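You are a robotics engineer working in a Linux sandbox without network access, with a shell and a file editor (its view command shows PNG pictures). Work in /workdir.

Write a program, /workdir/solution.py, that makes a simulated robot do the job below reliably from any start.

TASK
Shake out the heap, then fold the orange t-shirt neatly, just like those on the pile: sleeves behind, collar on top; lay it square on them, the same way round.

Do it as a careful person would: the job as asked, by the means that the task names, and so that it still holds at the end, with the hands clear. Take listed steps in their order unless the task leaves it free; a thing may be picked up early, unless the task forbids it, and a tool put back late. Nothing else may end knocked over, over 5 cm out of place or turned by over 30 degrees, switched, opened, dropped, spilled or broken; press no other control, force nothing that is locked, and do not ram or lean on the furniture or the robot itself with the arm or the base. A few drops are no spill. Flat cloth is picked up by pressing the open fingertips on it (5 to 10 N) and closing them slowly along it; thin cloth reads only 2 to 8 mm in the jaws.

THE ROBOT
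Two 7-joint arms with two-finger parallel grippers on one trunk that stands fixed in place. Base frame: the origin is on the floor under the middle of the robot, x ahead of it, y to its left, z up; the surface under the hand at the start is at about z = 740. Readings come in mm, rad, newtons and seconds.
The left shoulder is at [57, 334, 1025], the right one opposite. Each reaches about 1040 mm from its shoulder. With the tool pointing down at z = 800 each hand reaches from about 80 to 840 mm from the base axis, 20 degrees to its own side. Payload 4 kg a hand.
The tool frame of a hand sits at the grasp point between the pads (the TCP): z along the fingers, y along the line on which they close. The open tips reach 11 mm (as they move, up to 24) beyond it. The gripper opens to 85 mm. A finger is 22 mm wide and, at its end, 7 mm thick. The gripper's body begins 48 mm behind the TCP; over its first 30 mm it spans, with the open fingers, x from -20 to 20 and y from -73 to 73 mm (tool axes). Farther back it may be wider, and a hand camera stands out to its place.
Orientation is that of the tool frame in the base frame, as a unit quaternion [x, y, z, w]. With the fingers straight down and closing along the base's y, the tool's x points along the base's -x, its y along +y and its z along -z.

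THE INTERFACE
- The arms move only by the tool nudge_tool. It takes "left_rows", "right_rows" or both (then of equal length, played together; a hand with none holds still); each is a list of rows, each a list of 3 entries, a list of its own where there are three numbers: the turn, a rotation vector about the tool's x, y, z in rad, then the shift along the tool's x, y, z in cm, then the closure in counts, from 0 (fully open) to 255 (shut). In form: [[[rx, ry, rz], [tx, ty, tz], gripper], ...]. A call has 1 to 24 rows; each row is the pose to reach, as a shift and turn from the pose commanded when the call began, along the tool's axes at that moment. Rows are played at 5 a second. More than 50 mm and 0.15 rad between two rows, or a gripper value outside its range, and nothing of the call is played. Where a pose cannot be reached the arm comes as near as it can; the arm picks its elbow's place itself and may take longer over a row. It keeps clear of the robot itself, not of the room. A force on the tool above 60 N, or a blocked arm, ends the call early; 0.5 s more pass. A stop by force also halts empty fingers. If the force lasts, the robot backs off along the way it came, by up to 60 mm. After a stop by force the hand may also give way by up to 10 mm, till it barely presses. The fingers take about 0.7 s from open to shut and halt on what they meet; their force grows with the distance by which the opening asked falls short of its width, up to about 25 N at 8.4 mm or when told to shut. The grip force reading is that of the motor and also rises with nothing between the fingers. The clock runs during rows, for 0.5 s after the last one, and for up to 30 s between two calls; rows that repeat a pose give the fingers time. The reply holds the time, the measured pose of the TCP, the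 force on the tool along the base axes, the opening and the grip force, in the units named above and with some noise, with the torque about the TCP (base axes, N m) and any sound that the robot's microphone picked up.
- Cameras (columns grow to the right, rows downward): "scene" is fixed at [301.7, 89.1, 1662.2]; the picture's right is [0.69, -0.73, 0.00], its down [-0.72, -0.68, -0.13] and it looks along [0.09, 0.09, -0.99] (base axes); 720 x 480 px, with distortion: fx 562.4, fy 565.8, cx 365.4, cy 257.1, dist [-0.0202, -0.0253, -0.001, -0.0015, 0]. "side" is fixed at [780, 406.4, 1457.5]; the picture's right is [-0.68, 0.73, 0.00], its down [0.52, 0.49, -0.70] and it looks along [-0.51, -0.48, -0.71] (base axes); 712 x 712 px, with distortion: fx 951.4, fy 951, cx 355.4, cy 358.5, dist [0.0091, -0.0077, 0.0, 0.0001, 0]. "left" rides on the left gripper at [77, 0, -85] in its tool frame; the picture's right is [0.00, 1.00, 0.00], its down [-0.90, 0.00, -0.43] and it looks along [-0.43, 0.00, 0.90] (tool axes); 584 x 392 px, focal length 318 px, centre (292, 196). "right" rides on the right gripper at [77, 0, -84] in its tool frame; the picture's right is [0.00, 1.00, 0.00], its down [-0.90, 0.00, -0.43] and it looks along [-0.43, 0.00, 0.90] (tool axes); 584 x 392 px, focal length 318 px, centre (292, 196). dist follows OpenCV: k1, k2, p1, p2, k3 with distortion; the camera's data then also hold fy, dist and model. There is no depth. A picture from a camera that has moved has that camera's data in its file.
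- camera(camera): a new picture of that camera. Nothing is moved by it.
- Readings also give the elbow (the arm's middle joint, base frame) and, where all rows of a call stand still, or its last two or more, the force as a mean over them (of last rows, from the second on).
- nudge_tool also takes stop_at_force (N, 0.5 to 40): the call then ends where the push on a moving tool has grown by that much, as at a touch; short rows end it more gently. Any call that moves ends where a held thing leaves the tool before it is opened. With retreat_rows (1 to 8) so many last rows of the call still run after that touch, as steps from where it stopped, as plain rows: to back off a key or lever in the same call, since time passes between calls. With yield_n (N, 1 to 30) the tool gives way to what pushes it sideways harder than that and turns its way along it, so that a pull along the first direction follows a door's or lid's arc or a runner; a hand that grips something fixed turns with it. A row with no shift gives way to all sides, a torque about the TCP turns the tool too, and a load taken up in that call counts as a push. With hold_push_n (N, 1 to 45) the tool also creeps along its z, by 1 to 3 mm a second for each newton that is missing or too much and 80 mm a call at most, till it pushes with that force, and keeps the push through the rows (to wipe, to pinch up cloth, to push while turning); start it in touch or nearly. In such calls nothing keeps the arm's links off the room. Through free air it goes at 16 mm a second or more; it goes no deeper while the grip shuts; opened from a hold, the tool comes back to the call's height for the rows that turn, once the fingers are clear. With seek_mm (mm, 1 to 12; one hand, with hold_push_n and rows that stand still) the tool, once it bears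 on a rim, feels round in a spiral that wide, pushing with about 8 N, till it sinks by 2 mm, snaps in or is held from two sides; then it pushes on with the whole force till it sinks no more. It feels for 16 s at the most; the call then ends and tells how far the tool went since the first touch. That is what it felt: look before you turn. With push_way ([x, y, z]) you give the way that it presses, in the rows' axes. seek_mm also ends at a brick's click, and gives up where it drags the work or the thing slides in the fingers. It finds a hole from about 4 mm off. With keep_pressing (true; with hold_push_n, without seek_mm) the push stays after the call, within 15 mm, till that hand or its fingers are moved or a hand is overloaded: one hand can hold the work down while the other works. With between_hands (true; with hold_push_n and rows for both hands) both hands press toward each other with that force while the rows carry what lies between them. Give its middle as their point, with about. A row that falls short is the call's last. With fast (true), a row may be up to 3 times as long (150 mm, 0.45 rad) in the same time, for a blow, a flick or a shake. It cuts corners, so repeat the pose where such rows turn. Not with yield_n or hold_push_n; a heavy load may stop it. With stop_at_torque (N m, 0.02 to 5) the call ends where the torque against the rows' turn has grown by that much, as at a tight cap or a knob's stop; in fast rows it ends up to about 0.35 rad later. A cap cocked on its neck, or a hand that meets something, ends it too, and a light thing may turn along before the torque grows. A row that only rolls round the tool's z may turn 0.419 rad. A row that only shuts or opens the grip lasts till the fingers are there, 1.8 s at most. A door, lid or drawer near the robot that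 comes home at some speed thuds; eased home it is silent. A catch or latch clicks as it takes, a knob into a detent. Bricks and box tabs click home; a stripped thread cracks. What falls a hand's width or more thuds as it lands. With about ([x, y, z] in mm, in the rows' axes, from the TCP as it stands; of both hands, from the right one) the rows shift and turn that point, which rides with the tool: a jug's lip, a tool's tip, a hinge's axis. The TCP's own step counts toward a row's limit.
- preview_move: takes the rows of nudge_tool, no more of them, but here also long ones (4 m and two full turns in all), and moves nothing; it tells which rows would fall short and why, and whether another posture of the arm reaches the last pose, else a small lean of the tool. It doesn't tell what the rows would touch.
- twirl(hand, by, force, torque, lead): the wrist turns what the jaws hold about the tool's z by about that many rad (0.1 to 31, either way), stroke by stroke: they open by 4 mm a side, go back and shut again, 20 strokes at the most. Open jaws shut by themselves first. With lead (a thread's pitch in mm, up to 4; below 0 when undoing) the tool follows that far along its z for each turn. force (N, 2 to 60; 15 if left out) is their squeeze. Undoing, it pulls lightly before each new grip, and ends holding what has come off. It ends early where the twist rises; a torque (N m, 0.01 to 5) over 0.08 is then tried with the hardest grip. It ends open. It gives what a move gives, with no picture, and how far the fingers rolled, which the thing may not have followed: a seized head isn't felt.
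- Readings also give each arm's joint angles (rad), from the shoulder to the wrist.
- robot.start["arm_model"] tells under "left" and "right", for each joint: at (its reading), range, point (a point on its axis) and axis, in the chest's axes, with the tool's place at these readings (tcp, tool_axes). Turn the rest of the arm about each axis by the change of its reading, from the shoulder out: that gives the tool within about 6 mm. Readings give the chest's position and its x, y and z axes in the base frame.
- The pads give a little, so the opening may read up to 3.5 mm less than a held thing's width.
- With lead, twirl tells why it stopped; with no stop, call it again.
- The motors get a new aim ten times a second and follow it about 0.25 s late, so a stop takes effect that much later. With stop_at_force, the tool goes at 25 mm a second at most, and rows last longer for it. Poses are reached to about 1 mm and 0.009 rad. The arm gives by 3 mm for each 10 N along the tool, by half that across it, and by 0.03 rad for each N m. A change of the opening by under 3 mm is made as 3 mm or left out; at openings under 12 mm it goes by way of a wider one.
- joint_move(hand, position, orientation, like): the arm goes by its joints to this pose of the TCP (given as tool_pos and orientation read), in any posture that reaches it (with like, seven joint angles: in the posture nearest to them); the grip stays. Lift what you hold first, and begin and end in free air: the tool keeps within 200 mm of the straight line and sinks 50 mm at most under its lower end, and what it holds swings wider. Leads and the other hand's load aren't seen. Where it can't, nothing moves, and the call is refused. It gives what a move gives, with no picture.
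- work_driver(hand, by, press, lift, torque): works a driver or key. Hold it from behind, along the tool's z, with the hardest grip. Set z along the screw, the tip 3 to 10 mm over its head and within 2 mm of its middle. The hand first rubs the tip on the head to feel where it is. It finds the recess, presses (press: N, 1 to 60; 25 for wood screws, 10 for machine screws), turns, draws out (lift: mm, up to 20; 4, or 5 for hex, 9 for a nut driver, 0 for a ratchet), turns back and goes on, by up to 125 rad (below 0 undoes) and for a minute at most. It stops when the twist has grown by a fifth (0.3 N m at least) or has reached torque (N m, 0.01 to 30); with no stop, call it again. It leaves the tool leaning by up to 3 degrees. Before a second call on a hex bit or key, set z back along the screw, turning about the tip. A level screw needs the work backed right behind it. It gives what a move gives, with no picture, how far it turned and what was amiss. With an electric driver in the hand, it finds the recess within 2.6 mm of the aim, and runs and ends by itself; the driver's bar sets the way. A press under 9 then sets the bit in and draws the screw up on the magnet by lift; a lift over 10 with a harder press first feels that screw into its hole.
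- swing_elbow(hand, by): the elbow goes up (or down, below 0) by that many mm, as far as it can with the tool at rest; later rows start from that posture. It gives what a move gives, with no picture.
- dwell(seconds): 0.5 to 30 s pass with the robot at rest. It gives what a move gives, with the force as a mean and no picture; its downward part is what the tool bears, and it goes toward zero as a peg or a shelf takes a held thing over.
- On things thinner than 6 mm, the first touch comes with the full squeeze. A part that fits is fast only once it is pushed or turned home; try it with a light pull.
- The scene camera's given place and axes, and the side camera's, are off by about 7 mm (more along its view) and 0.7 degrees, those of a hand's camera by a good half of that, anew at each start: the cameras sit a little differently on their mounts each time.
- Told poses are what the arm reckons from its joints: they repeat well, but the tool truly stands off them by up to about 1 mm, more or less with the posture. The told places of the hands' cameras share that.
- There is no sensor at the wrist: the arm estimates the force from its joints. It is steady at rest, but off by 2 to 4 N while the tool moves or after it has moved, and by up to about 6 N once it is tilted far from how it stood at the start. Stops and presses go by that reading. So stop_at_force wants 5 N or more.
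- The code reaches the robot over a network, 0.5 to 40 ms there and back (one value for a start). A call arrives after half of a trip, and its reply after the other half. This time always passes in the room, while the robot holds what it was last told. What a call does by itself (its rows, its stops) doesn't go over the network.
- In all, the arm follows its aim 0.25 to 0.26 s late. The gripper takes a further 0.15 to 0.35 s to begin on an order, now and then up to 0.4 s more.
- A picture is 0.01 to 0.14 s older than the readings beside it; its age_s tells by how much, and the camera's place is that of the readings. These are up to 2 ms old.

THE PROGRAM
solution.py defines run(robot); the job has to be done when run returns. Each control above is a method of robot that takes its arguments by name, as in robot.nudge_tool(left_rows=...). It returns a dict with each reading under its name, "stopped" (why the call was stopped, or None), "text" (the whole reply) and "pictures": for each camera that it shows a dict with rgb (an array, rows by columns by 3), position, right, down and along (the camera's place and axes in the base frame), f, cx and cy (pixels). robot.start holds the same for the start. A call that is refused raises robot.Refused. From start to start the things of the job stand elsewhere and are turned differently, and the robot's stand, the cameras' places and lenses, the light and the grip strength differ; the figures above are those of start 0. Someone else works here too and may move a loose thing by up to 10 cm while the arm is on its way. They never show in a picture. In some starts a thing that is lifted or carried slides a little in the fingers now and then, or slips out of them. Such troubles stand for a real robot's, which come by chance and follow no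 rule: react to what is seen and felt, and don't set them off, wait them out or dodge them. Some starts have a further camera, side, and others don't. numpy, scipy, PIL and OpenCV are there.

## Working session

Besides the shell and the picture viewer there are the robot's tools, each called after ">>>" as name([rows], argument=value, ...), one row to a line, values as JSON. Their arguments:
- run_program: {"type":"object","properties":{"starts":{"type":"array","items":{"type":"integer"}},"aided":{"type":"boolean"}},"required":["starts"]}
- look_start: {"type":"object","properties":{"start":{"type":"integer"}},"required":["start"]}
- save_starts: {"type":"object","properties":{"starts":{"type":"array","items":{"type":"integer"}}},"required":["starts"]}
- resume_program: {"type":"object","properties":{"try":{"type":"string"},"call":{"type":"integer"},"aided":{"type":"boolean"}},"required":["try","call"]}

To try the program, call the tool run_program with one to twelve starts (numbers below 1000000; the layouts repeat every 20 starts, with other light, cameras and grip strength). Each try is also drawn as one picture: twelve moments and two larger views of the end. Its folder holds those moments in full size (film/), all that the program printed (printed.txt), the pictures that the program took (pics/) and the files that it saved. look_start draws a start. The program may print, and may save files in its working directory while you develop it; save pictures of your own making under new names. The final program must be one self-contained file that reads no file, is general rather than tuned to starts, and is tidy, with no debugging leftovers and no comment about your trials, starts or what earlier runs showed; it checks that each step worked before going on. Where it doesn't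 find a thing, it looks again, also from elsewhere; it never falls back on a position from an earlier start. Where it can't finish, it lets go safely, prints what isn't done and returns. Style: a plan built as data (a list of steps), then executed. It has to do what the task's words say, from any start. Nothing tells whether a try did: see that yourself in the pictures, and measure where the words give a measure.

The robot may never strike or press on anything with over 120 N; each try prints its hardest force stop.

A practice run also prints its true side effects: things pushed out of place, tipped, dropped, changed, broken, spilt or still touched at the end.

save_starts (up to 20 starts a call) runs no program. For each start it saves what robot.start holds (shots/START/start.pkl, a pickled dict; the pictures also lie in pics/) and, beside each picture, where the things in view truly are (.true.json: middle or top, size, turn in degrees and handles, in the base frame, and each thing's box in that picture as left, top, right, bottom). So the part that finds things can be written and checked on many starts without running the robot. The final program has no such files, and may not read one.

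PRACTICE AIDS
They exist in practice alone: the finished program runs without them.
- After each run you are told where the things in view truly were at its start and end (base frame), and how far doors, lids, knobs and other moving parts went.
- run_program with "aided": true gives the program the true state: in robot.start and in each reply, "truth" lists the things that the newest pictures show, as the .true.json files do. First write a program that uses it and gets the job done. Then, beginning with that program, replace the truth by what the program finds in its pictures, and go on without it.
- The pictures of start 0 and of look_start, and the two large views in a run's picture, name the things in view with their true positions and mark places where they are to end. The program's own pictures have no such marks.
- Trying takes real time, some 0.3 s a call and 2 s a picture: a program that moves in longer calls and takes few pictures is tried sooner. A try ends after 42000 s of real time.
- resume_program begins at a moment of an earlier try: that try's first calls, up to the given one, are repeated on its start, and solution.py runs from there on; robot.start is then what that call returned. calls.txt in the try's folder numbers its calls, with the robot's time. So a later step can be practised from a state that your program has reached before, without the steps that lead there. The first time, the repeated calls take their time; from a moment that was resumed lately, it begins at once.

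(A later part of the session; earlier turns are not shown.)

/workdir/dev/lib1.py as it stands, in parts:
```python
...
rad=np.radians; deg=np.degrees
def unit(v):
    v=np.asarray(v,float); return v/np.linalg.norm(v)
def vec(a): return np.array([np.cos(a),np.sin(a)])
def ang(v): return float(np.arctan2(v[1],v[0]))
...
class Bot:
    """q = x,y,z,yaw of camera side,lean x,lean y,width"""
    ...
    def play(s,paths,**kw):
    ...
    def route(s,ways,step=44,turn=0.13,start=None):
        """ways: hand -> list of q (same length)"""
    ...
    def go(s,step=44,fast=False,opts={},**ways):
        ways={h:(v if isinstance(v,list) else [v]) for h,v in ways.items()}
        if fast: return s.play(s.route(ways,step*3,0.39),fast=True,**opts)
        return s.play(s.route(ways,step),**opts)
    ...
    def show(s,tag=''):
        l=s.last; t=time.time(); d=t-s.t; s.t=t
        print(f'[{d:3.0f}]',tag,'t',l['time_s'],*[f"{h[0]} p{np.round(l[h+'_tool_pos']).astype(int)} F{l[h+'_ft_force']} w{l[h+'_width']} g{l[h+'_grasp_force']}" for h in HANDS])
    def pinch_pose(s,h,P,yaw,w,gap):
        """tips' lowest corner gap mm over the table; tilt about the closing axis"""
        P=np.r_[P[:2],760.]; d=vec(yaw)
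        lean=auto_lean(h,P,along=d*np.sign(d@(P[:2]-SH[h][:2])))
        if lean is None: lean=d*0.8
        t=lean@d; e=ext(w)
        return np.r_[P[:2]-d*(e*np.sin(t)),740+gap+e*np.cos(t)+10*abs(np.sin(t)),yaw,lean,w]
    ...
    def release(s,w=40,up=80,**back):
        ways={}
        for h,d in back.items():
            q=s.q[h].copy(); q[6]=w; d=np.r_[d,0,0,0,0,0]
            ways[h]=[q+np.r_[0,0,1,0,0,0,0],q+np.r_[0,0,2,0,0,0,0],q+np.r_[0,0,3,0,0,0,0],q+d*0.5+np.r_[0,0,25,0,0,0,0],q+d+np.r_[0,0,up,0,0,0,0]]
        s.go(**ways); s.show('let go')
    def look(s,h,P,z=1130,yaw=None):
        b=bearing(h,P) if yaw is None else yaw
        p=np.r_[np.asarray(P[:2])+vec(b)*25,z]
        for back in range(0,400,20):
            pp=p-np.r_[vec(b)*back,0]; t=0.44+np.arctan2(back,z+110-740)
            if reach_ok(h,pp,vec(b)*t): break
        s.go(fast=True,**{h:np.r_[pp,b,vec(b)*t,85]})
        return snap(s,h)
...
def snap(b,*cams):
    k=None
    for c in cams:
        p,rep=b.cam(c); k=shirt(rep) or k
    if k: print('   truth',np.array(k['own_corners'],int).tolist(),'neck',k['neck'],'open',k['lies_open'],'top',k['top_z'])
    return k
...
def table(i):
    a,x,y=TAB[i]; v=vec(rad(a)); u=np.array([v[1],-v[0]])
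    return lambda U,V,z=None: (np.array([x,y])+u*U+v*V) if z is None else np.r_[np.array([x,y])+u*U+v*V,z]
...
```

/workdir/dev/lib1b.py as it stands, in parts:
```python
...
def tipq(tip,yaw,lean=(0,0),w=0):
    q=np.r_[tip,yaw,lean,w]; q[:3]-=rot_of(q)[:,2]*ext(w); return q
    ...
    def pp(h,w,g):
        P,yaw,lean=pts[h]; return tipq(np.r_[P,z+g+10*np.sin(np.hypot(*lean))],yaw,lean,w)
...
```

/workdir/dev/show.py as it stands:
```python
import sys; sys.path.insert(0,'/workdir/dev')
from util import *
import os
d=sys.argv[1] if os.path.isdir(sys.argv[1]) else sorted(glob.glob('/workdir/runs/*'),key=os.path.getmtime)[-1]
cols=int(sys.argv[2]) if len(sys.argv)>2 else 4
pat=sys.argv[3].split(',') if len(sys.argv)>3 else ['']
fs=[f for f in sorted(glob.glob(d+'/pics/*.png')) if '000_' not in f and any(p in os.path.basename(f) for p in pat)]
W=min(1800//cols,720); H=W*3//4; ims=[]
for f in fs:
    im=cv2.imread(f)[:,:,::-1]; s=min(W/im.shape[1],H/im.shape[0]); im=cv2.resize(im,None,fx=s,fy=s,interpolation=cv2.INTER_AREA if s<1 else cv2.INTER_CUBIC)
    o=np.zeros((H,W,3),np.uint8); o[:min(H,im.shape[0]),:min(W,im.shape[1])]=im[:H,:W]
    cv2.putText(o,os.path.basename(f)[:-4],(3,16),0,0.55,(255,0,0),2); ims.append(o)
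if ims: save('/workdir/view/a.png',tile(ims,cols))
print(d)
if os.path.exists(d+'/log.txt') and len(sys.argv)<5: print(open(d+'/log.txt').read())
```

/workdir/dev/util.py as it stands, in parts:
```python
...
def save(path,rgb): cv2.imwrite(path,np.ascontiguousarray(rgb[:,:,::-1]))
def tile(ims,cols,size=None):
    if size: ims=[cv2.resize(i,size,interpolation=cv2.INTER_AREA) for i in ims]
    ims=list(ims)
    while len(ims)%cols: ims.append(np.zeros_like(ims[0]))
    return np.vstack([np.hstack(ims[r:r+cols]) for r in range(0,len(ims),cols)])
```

View /workdir/view/a.png

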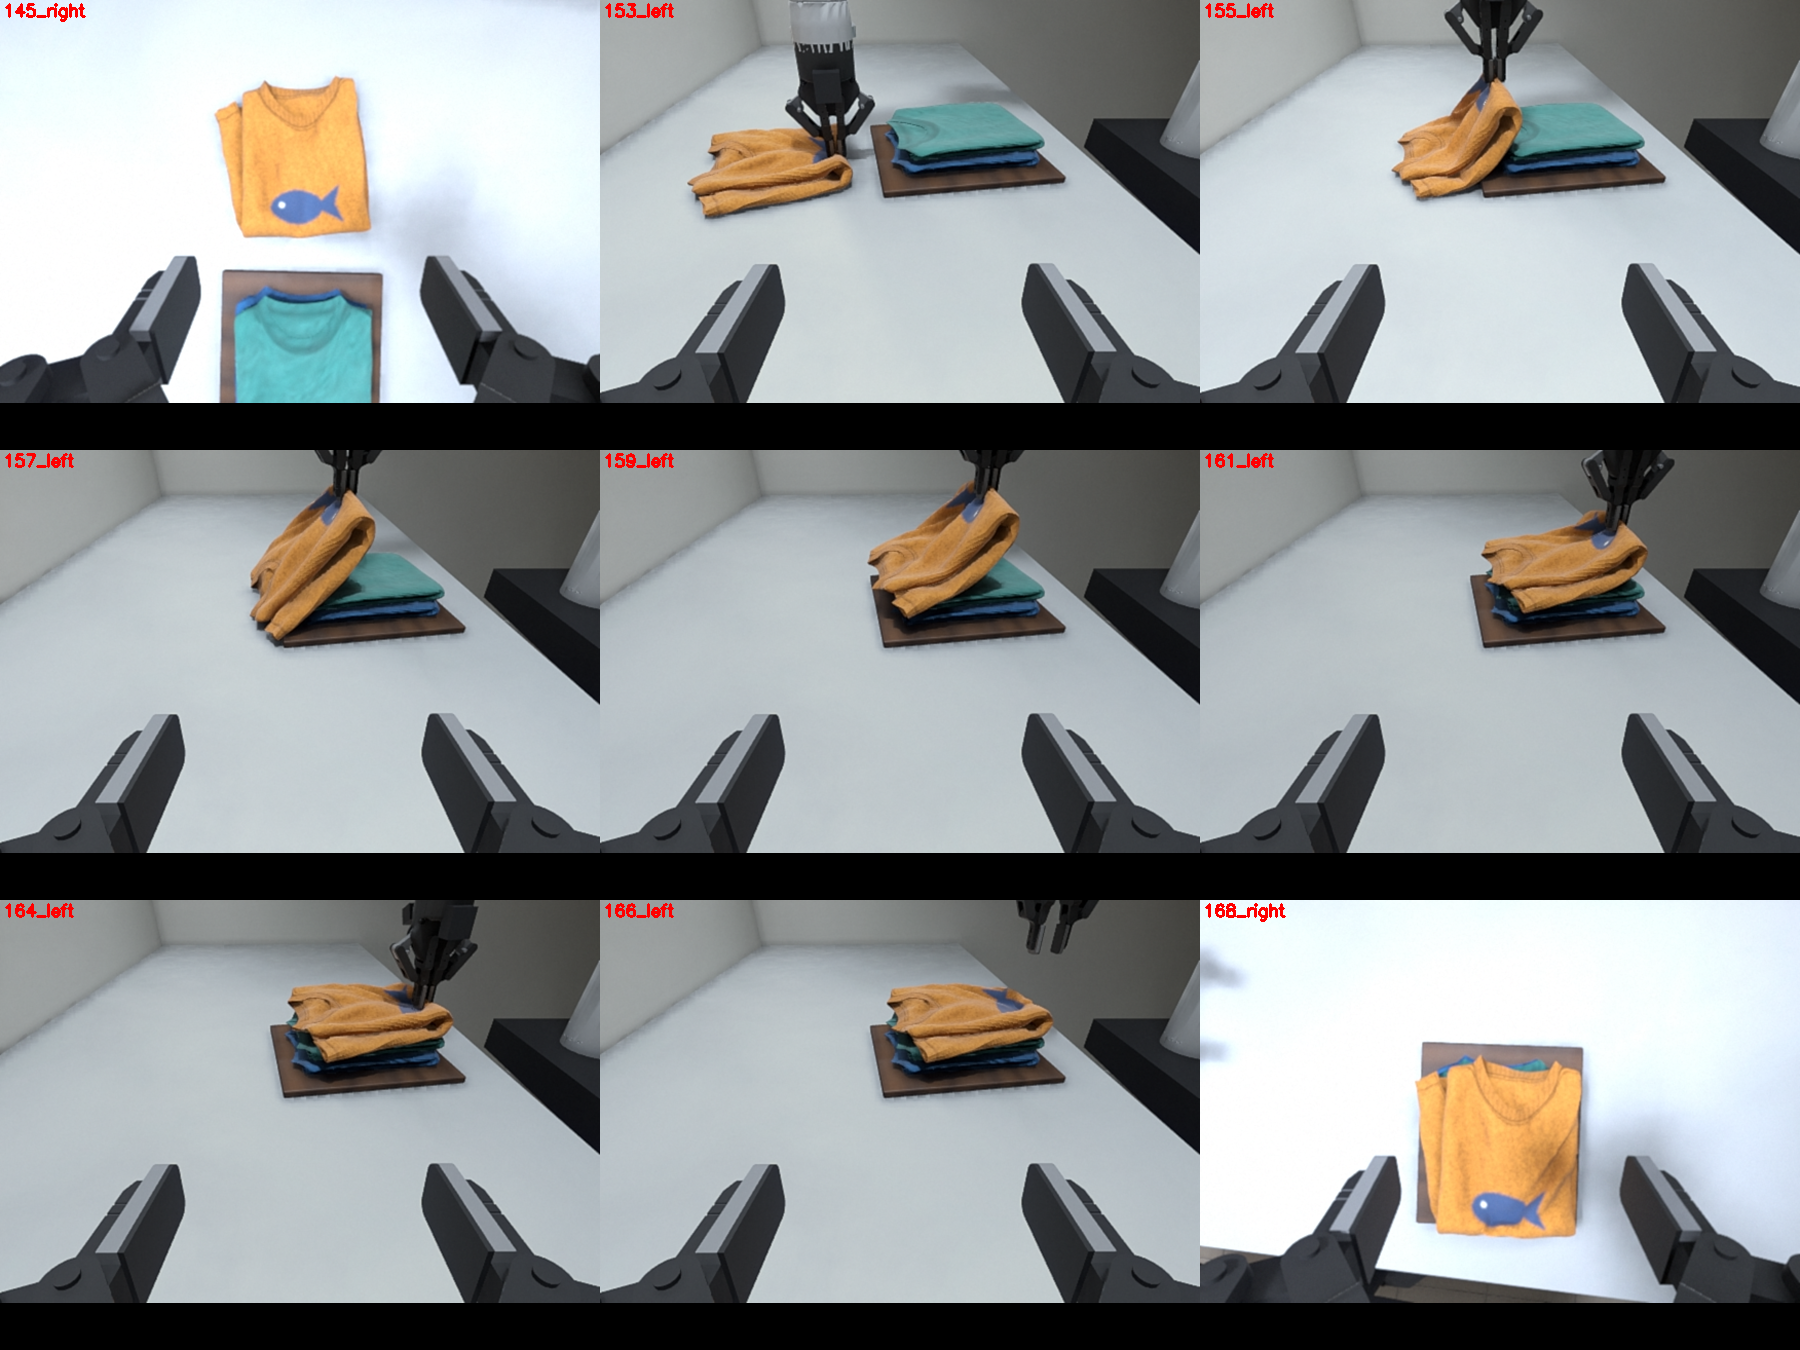

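```bash
cd /workdir; cat >> dev/lib1b.py <<'EOF'
def frame(k):
    H=np.array(k['own_corners'][0][:2]); N=np.array(k['neck'][:2]); al=ang(N-H)-np.arctan2(158,418)
    a=vec(al); s=vec(al+np.pi/2); O=H+158*s
    return (lambda A,B: O+a*A+s*B),al
def grab(b,h,P,d,yaw,w0=30,gap=0.0):
    """inner finger stays at P, the outer one sweeps in along d"""
    C=P-d*w0/2; pp=lambda P,w,g: b.pinch_pose(h,P,yaw,w,g)
    b.go(fast=True,**{h:pp(C,w0,70)})
    paths=b.route({h:[pp(C,w0,14)]}); paths[h]+=[pp(C,w0,3),pp(C,w0,gap)]
    b.play(paths); b.show('pressed')
    b.play({h:[pp(P-d*w0*0.25,0,gap+1),pp(P-d*2,0,gap+1.8),pp(P-d*2,0,gap+2.1)]}); b.show('pinched')
def over(b,h,P,Q,yaw,lift=0.85,end=8,n=8,sweep=40,look=()):
    r=np.linalg.norm(Q-P)/2; ways=[]
    for t in np.linspace(0,1,n+1)[1:]:
        f=0.25*(1-np.cos(np.pi*t))+0.5*t
        ways.append(b.pinch_pose(h,P+(Q-P)*f,yaw,0,2+end*t+lift*r*np.sin(np.pi*t)))
    b.go(**{h:ways}); b.show('over'); snap(b,*look)
    b.release(w=26,up=80,**{h:unit(Q-P)*sweep})
EOF
cat > dev/e16.py <<'EOF'
def run(robot):
    b=Bot(robot); T=table(0); h='right'; k=snap(b,'right'); S,al=frame(k); s=vec(al+np.pi/2); a=vec(al); f=92
    # untuck left sleeve by its top edge
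    P=S(355,140); grab(b,h,P,-a,al+np.pi/2)
    b.go(right=[b.pinch_pose(h,P-a*15,al+np.pi/2,0,75)]); snap(b,'side')
    b.go(right=[b.pinch_pose(h,P+s*15,al+np.pi/2,0,45),b.pinch_pose(h,P+a*15,al+np.pi/2,0,8)])
    b.release(w=26,right=a*30)
    k=b.look('right',T(220,220),yaw=rad(3),z=1100); snap(b,'side'); S,al=frame(k)
    # hem corner first, then the sleeve
    P=S(30,134); grab(b,h,P,-s,al); over(b,h,P,S(34,2*f-134+3),al,look=('side',))
    k=b.look('right',T(220,220),yaw=rad(3),z=1100); snap(b,'side')
    A=np.array(k['own_corners'][2][:2]); P=A-a*25-s*25; B=(P-S(0,0))@s
    grab(b,h,P,-s,al); over(b,h,P,P-s*(2*(B-f)-3),al,look=('side',))
    k=b.look('right',T(220,220),yaw=rad(3),z=1100); snap(b,'side'); S,al=frame(k)
    # right side in one go
    P=S(215,-134); grab(b,h,P,s,al); over(b,h,P,S(215,-(2*f-134+3)),al,look=('side',))
    k=b.look('right',T(220,220),yaw=rad(3),z=1100); snap(b,'side'); b.show('end')
EOF
cat dev/lib1.py dev/lib1b.py dev/e16.py > solution.py
```

```text
(no output)
```

>>> resume_program(try="006_start0", call=39, aided=true)

```text
start 0: the program ran to its end; ended at 102 s after 38 calls; force stops 0; side effects: none; picture: runs/017_start0/film.png
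truly, at the start (base frame, mm): small orange t-shirt middle [448.0, 87.0, 772.0], its own corners (two of the hem, then the upper outer ends) [[527.0, 85.0, 741.0], [454.0, 83.0, 741.0], [408.0, 190.0, 741.0], [496.0, 6.0, 741.0]], the middle of its top edge [366.0, 118.0, 745.0], 20% lying open; squeezer cover middle [641.0, 326.0, 785.0], turned -87.0 degrees; pip ring middle [538.0, 324.0, 759.0], turned -87.0 degrees; squeezer cone middle [451.0, 319.0, 773.0], turned -87.0 degrees; squeezer beaker middle [490.0, 425.0, 787.0], turned -87.0 degrees; squeezer board middle [553.0, 381.0, 746.0], turned -87.0 degrees; squeezer strainer middle [615.0, 438.0, 765.0], turned -87.0 degrees; folded teal t-shirt middle [461.0, -328.0, 783.0], turned -82.0 degrees; folded blue t-shirt middle [472.0, -320.0, 762.0], turned -85.0 degrees; linen board middle [465.0, -322.0, 746.0], turned -84.0 degrees; citrus squeezer leaflet middle [890.0, 505.0, 873.0], turned -87.0 degrees
truly, at the end (base frame, mm): small orange t-shirt middle [488.0, -5.0, 749.0], its own corners (two of the hem, then the upper outer ends) [[316.0, -171.0, 743.0], [294.0, 27.0, 755.0], [568.0, 59.0, 760.0], [544.0, -115.0, 741.0]], the middle of its top edge [683.0, 28.0, 742.0], 63% lying open; squeezer beaker middle [490.0, 425.0, 787.0], turned -87.0 degrees; squeezer cone middle [451.0, 319.0, 773.0], turned -87.0 degrees; pip ring middle [538.0, 324.0, 759.0], turned -87.0 degrees; squeezer board middle [553.0, 381.0, 746.0], turned -87.0 degrees; squeezer strainer middle [615.0, 438.0, 765.0], turned -87.0 degrees; squeezer cover middle [641.0, 326.0, 785.0], turned -87.0 degrees
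```

```bash
cd /workdir; python dev/show.py last 4
```

```text
/workdir/runs/017_start0
   truth [[275, -168, 746], [272, 142, 757], [568, 171, 748], [580, -158, 741]] neck [688.0, 10.0, 742.0] open 0.91 top 772.0
[  8] pressed t 61.0 l p[ 381  419 1120] F[2.1, -0.5, 1.0] w84.7 g0.0 r p[631 140 766] F[-1.0, 1.8, 3.4] w29.9 g0.3
[ 11] pinched t 62.7 l p[ 381  419 1120] F[2.1, -0.5, 0.9] w84.7 g0.1 r p[618 142 767] F[-1.8, 0.3, 4.3] w3.5 g7.5
   truth [[276, -170, 746], [272, 143, 757], [582, 184, 752], [582, -156, 741]] neck [664.0, 39.0, 758.0] open 0.86 top 834.0
[ 24] let go t 66.7 l p[ 381  419 1120] F[1.7, -0.3, 0.9] w84.7 g0.1 r p[662 142 852] F[-0.7, -0.7, -0.2] w25.5 g0.0
   truth [[282, -166, 747], [278, 149, 757], [582, 190, 748], [582, -155, 741]] neck [682.0, 31.0, 742.0] open 0.91 top 769.0
   truth [[282, -166, 747], [278, 149, 757], [582, 190, 748], [582, -155, 741]] neck [682.0, 31.0, 742.0] open 0.91 top 769.0
[ 10] pressed t 72.8 l p[ 381  418 1120] F[0.8, -0.2, 0.9] w84.7 g0.0 r p[284 143 765] F[-1.2, 0.5, 4.8] w29.9 g0.2
[  7] pinched t 73.9 l p[ 381  418 1120] F[0.8, -0.2, 0.9] w84.7 g0.0 r p[284 129 766] F[0.5, 1.6, 5.4] w2.9 g24.6
[ 17] over t 76.8 l p[ 381  418 1120] F[0.6, -0.2, 0.9] w84.7 g0.0 r p[293  47 771] F[-0.4, 1.6, 0.2] w2.9 g24.6
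   truth [[284, -171, 746], [289, 48, 761], [562, 189, 748], [582, -155, 741]] neck [683.0, 31.0, 742.0] open 0.84 top 770.0
[ 10] let go t 78.5 l p[ 381  418 1120] F[0.6, 0.2, 1.5] w84.7 g0.0 r p[299   8 851] F[-1.3, -1.1, -0.3] w25.5 g0.0
   truth [[283, -172, 746], [289, 44, 762], [562, 189, 748], [582, -155, 741]] neck [683.0, 31.0, 742.0] open 0.85 top 771.0
   truth [[283, -172, 746], [289, 44, 762], [562, 189, 748], [582, -155, 741]] neck [683.0, 31.0, 742.0] open 0.85 top 771.0
[ 10] pressed t 83.4 l p[ 381  419 1120] F[1.6, -0.1, -0.4] w84.7 g0.0 r p[537 179 767] F[-1.6, -0.7, 5.3] w30.8 g0.4
[ 10] pinched t 84.5 l p[ 381  418 1120] F[1.6, -0.2, -0.3] w84.7 g0.0 r p[539 166 767] F[-1.6, 0.6, 6.2] w5.3 g10.8
[ 19] over t 86.6 l p[ 382  419 1120] F[1.6, -0.7, -0.3] w84.7 g0.0 r p[543  31 771] F[-2.0, 0.0, 3.1] w4.4 g24.5
   truth [[283, -172, 746], [293, 29, 755], [566, 62, 749], [582, -155, 741]] neck [684.0, 31.0, 742.0] open 0.72 top 785.0
[ 18] let go t 89.1 l p[ 382  419 1120] F[1.6, -0.7, -0.4] w84.7 g0.0 r p[544  -9 849] F[-0.1, 0.7, 1.0] w26.4 g0.1
   truth [[283, -172, 746], [293, 30, 755], [568, 59, 759], [582, -155, 741]] neck [684.0, 32.0, 742.0] open 0.73 top 789.0
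   truth [[283, -172, 746], [293, 30, 755], [568, 59, 759], [582, -155, 741]] neck [684.0, 32.0, 742.0] open 0.73 top 789.0
[  8] pressed t 93.6 l p[ 381  419 1120] F[1.2, 0.6, 0.4] w84.7 g0.0 r p[ 495 -140  765] F[-2.1, 2.2, 9.0] w30.4 g0.2
[ 15] pinched t 95.5 l p[ 381  419 1120] F[1.2, 0.9, 0.6] w84.7 g0.1 r p[ 495 -126  766] F[-1.1, 0.3, 6.7] w4.0 g24.6
[ 30] over t 98.4 l p[ 381  419 1120] F[1.2, 0.8, 0.6] w84.7 g0.0 r p[484 -46 771] F[-0.5, 1.2, 1.5] w4.0 g24.9
   truth [[323, -168, 745], [294, 27, 755], [569, 59, 760], [542, -112, 741]] neck [683.0, 28.0, 742.0] open 0.61 top 788.0
[ 16] let go t 100.2 l p[ 382  419 1120] F[1.3, 0.8, 0.6] w84.7 g0.0 r p[480  -6 851] F[-1.4, 0.3, -0.1] w26.0 g0.0
   truth [[316, -171, 743], [294, 27, 755], [568, 59, 760], [544, -115, 741]] neck [683.0, 28.0, 742.0] open 0.63 top 788.0
   truth [[316, -171, 743], [294, 27, 755], [568, 59, 760], [544, -115, 741]] neck [683.0, 28.0, 742.0] open 0.63 top 788.0
[  6] end t 101.6 l p[ 381  419 1120] F[2.0, 2.7, 0.9] w84.7 g0.1 r p[ 503   -2 1100] F[0.8, 0.2, 1.0] w85.1 g0.1
```

View /workdir/view/a.png

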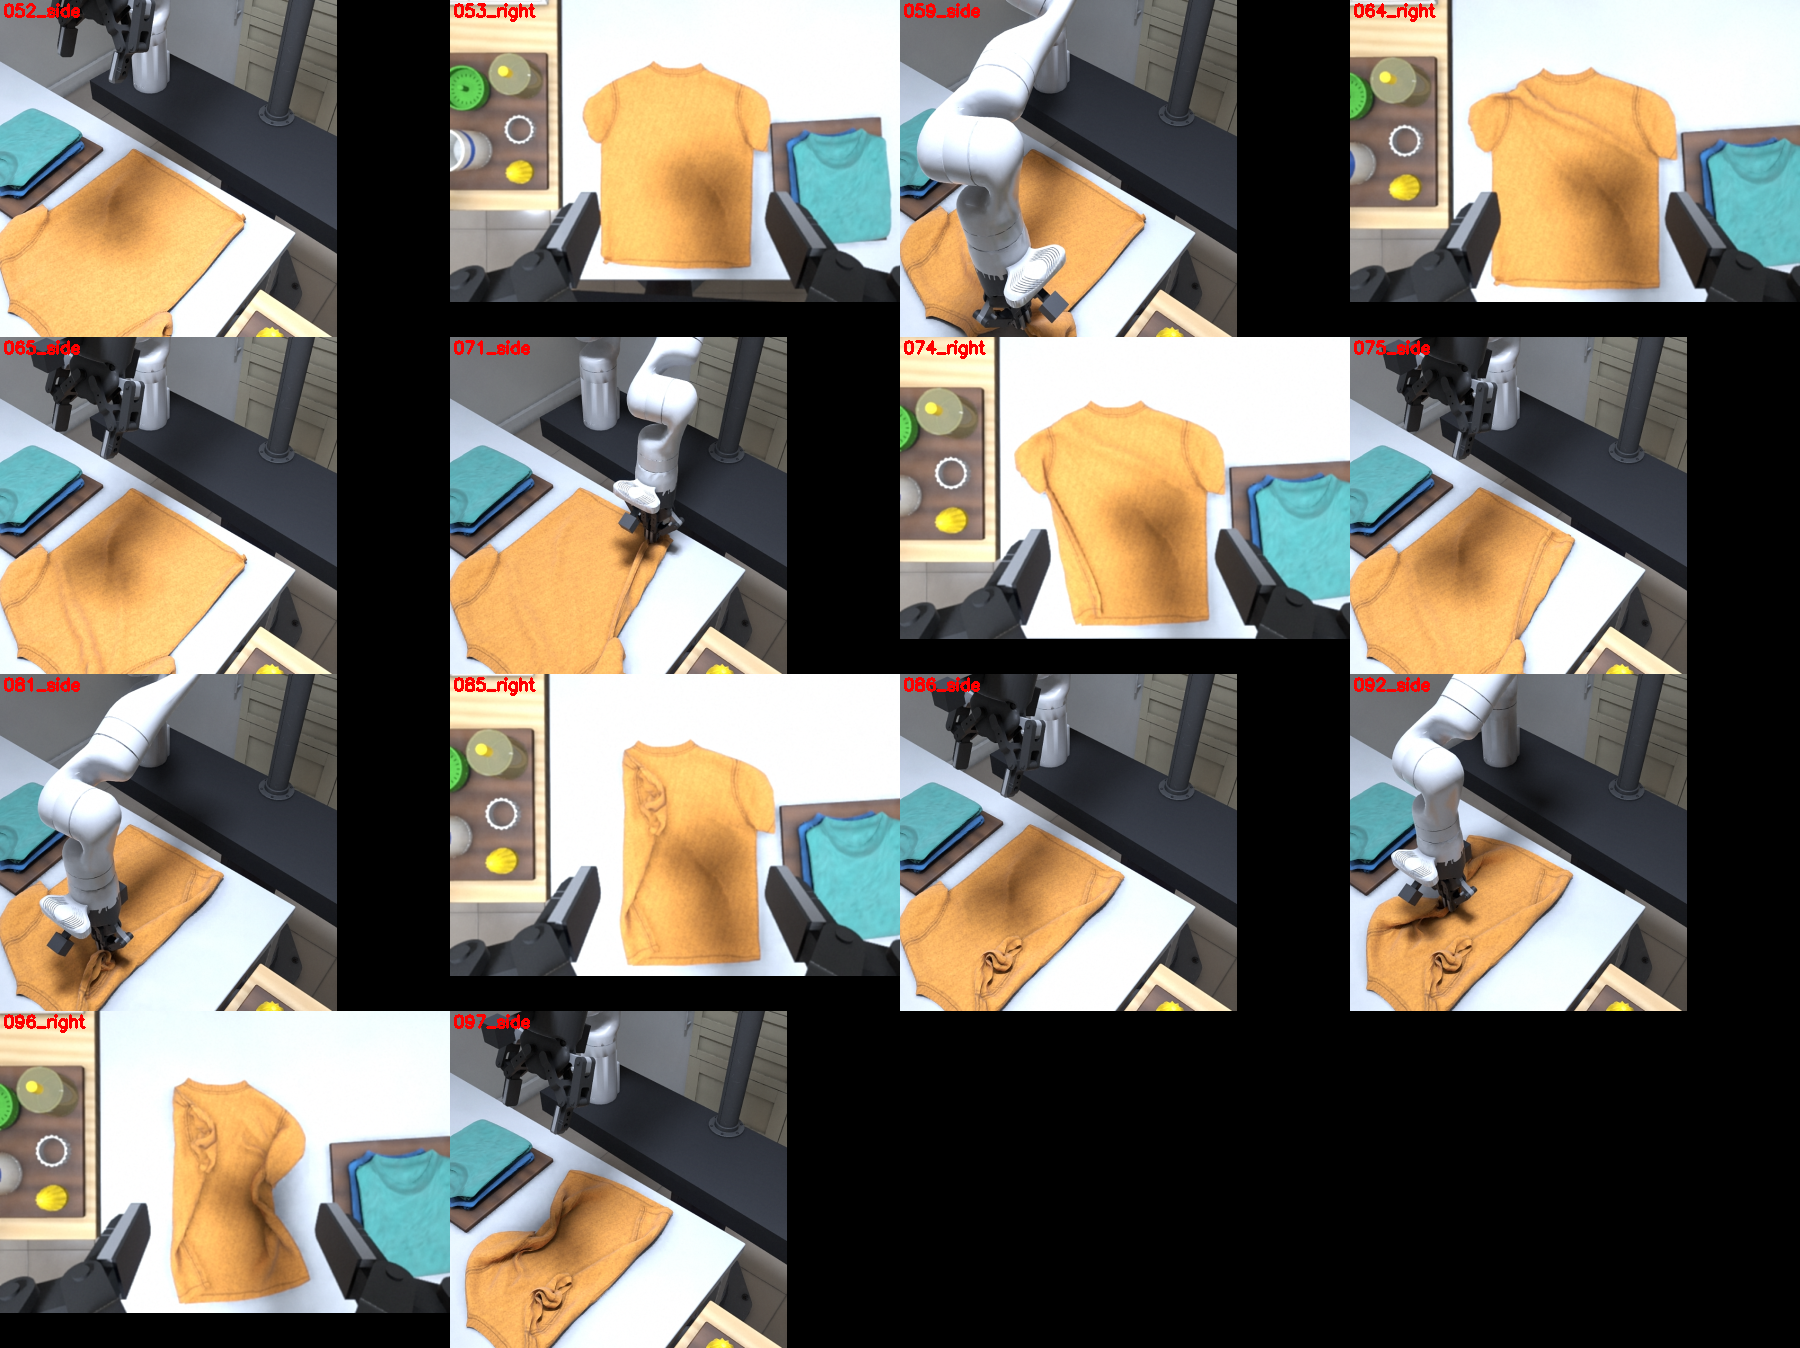

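```bash
cd /workdir; cat > dev/e17.py <<'EOF'
def run(robot):
    b=Bot(robot); T=table(0); h='right'; k=snap(b,'right'); S,al=frame(k); s=vec(al+np.pi/2); a=vec(al)
    C=S(235,0); y=al+np.pi/2; w=82
    q=lambda P,z,y: tipq(np.r_[P,z],y,w=w)
    b.go(fast=True,right=q(C,800,y))
    b.go(right=[q(C,z,y) for z in (760,748,741)]); b.show('pressed')
    D=C+a*130
    b.go(right=q(D,741,y)); b.show('moved'); snap(b,'side','scene')
    b.go(right=q(D+a*20,741,y-rad(45))); b.show('turned'); snap(b,'side','scene')
    b.go(right=q(D+a*20,760,y-rad(45)))
    b.look('right',D,yaw=rad(3),z=1150); snap(b,'side'); b.show('end')
    D=D+a*20; y-=rad(45)
    b.go(fast=True,right=q(D,800,y))
    b.go(right=[q(D,z,y) for z in (760,748,741)]); b.show('pressed')
    b.go(right=q(C,741,y+rad(45))); b.show('back')
    b.go(right=q(C,760,y+rad(45)))
    b.look('right',C,yaw=rad(3),z=1150); snap(b,'side'); b.show('end')
EOF
cat dev/lib1.py dev/lib1b.py dev/e17.py > solution.py
```

```text
(no output)
```

>>> resume_program(try="006_start0", call=39, aided=true)

```text
start 0: the program ran to its end; ended at 74 s after 20 calls; force stops 0; side effects: none; picture: runs/018_start0/film.png
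truly, at the start (base frame, mm): small orange t-shirt middle [448.0, 87.0, 772.0], its own corners (two of the hem, then the upper outer ends) [[527.0, 85.0, 741.0], [454.0, 83.0, 741.0], [408.0, 190.0, 741.0], [496.0, 6.0, 741.0]], the middle of its top edge [366.0, 118.0, 745.0], 20% lying open; squeezer cover middle [641.0, 326.0, 785.0], turned -87.0 degrees; pip ring middle [538.0, 324.0, 759.0], turned -87.0 degrees; squeezer cone middle [451.0, 319.0, 773.0], turned -87.0 degrees; squeezer beaker middle [490.0, 425.0, 787.0], turned -87.0 degrees; squeezer board middle [553.0, 381.0, 746.0], turned -87.0 degrees; squeezer strainer middle [615.0, 438.0, 765.0], turned -87.0 degrees; folded teal t-shirt middle [461.0, -328.0, 783.0], turned -82.0 degrees; folded blue t-shirt middle [472.0, -320.0, 762.0], turned -85.0 degrees; linen board middle [465.0, -322.0, 746.0], turned -84.0 degrees; citrus squeezer leaflet middle [890.0, 505.0, 873.0], turned -87.0 degrees
truly, at the end (base frame, mm): small orange t-shirt middle [519.0, 11.0, 747.0], its own corners (two of the hem, then the upper outer ends) [[307.0, -149.0, 746.0], [354.0, 162.0, 754.0], [578.0, 198.0, 748.0], [614.0, -125.0, 741.0]], the middle of its top edge [690.0, 8.0, 743.0], 76% lying open; squeezer beaker middle [490.0, 425.0, 787.0], turned -87.0 degrees; squeezer cone middle [451.0, 319.0, 773.0], turned -87.0 degrees; pip ring middle [538.0, 324.0, 759.0], turned -87.0 degrees; squeezer board middle [553.0, 381.0, 746.0], turned -87.0 degrees; squeezer strainer middle [615.0, 438.0, 765.0], turned -87.0 degrees; squeezer cover middle [641.0, 326.0, 785.0], turned -87.0 degrees
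```

```bash
cd /workdir; python dev/show.py last 3 right,side
```

```text
/workdir/runs/018_start0
   truth [[275, -168, 746], [272, 142, 757], [568, 171, 748], [580, -158, 741]] neck [688.0, 10.0, 742.0] open 0.91 top 772.0
[ 10] pressed t 60.2 l p[ 381  419 1120] F[3.1, 0.2, 0.9] w84.7 g0.0 r p[503   0 754] F[-0.7, -0.5, 3.1] w82.7 g1.3
[ 14] moved t 61.3 l p[ 381  419 1120] F[3.2, 0.0, 1.1] w84.7 g0.1 r p[632   7 754] F[-1.7, -0.6, 5.0] w83.2 g2.1
   truth [[398, -161, 748], [390, 149, 754], [682, 179, 747], [667, -150, 741]] neck [804.0, 9.0, 743.0] open 0.89 top 773.0
[ 29] turned t 63.3 l p[ 381  419 1120] F[3.0, 0.1, 1.2] w84.7 g0.1 r p[653   8 754] F[-3.2, 0.8, 4.6] w82.7 g1.4
   truth [[417, -100, 749], [458, 175, 755], [739, 167, 749], [666, -149, 741]] neck [818.0, -35.0, 742.0] open 0.76 top 774.0
   truth [[416, -100, 746], [458, 176, 755], [740, 167, 749], [666, -149, 741]] neck [818.0, -37.0, 742.0] open 0.76 top 773.0
   truth [[416, -100, 746], [458, 176, 755], [740, 167, 749], [666, -149, 741]] neck [818.0, -37.0, 742.0] open 0.76 top 773.0
[ 15] end t 66.0 l p[ 381  419 1120] F[1.7, -0.5, 1.9] w84.7 g0.1 r p[ 658    9 1152] F[-0.1, 0.5, 0.6] w85.1 g0.0
[  9] pressed t 69.1 l p[ 381  419 1120] F[1.0, 0.0, 1.4] w84.7 g0.0 r p[652   8 755] F[-0.8, 0.8, 3.9] w82.7 g0.8
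[ 20] back t 71.0 l p[ 381  419 1120] F[1.1, 0.5, 1.3] w84.7 g0.0 r p[504   1 754] F[1.6, -1.2, 6.0] w83.6 g2.5
   stopped stopped in row 1 (right hand): the held thing left the tool; the commanded pose is now the measured one
   truth [[307, -149, 746], [354, 162, 754], [578, 198, 748], [614, -125, 741]] neck [690.0, 8.0, 743.0] open 0.76 top 777.0
   truth [[307, -149, 746], [354, 162, 754], [578, 198, 748], [614, -125, 741]] neck [690.0, 8.0, 743.0] open 0.76 top 777.0
[ 18] end t 74.1 l p[ 382  419 1120] F[1.5, 0.2, 0.9] w84.7 g0.0 r p[ 527    2 1151] F[-1.0, 1.5, -1.0] w85.1 g0.0
```

View /workdir/view/a.png

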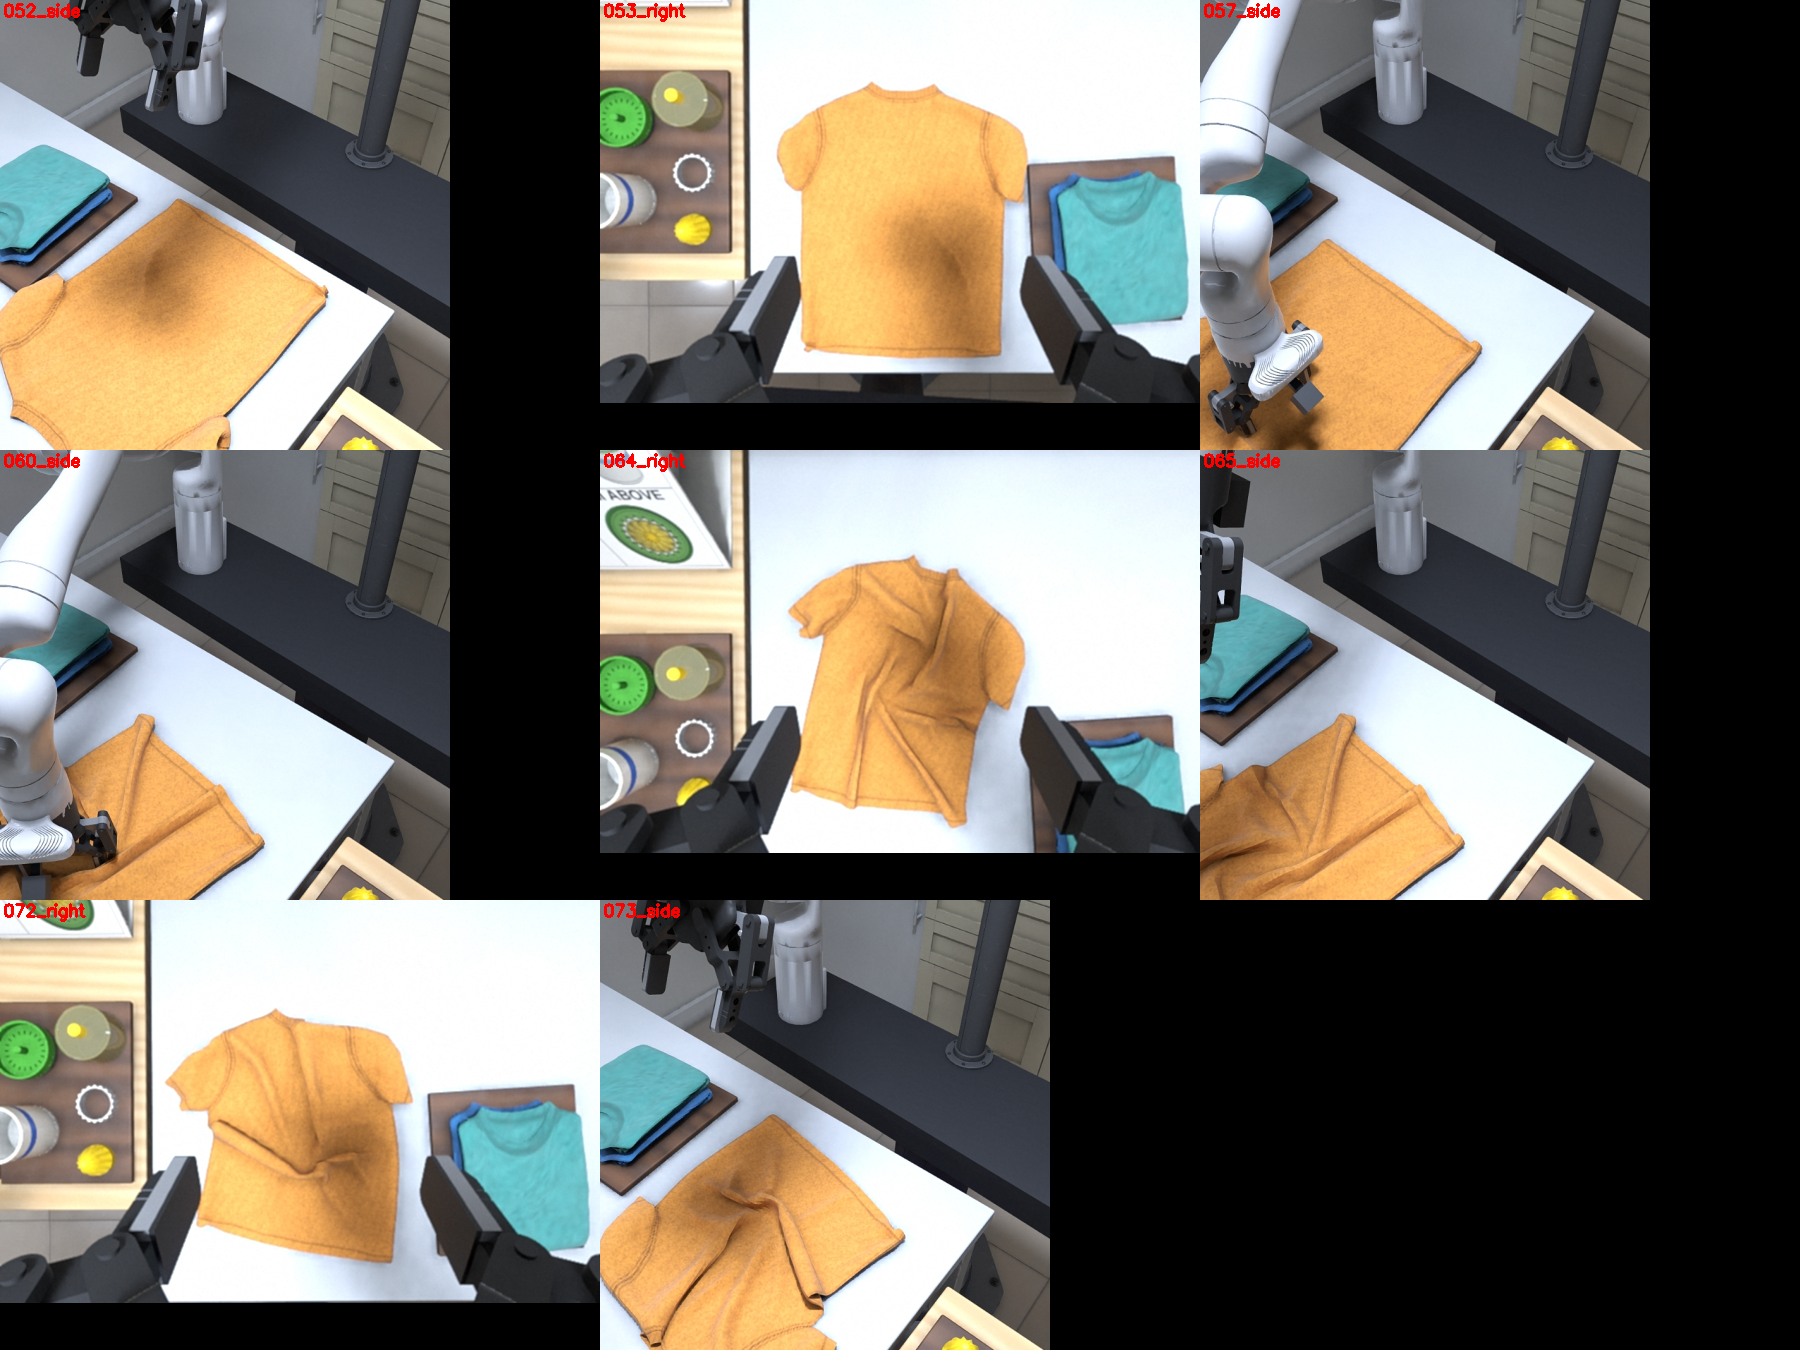

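```bash
cd /workdir; python - <<'EOF'
import sys; sys.path.insert(0,'dev')
from util import *
ims=[]
for i in range(20):
    im=cv2.imread(f'shots/{i}/pics/000_scene.png')[:,:,::-1].copy(); im=cv2.resize(im,(360,240),interpolation=cv2.INTER_AREA); cv2.putText(im,str(i),(3,18),0,0.7,(255,0,0),2); ims.append(im)
save('view/a.png',tile(ims,5))
EOF
```

```text
(no output)
```

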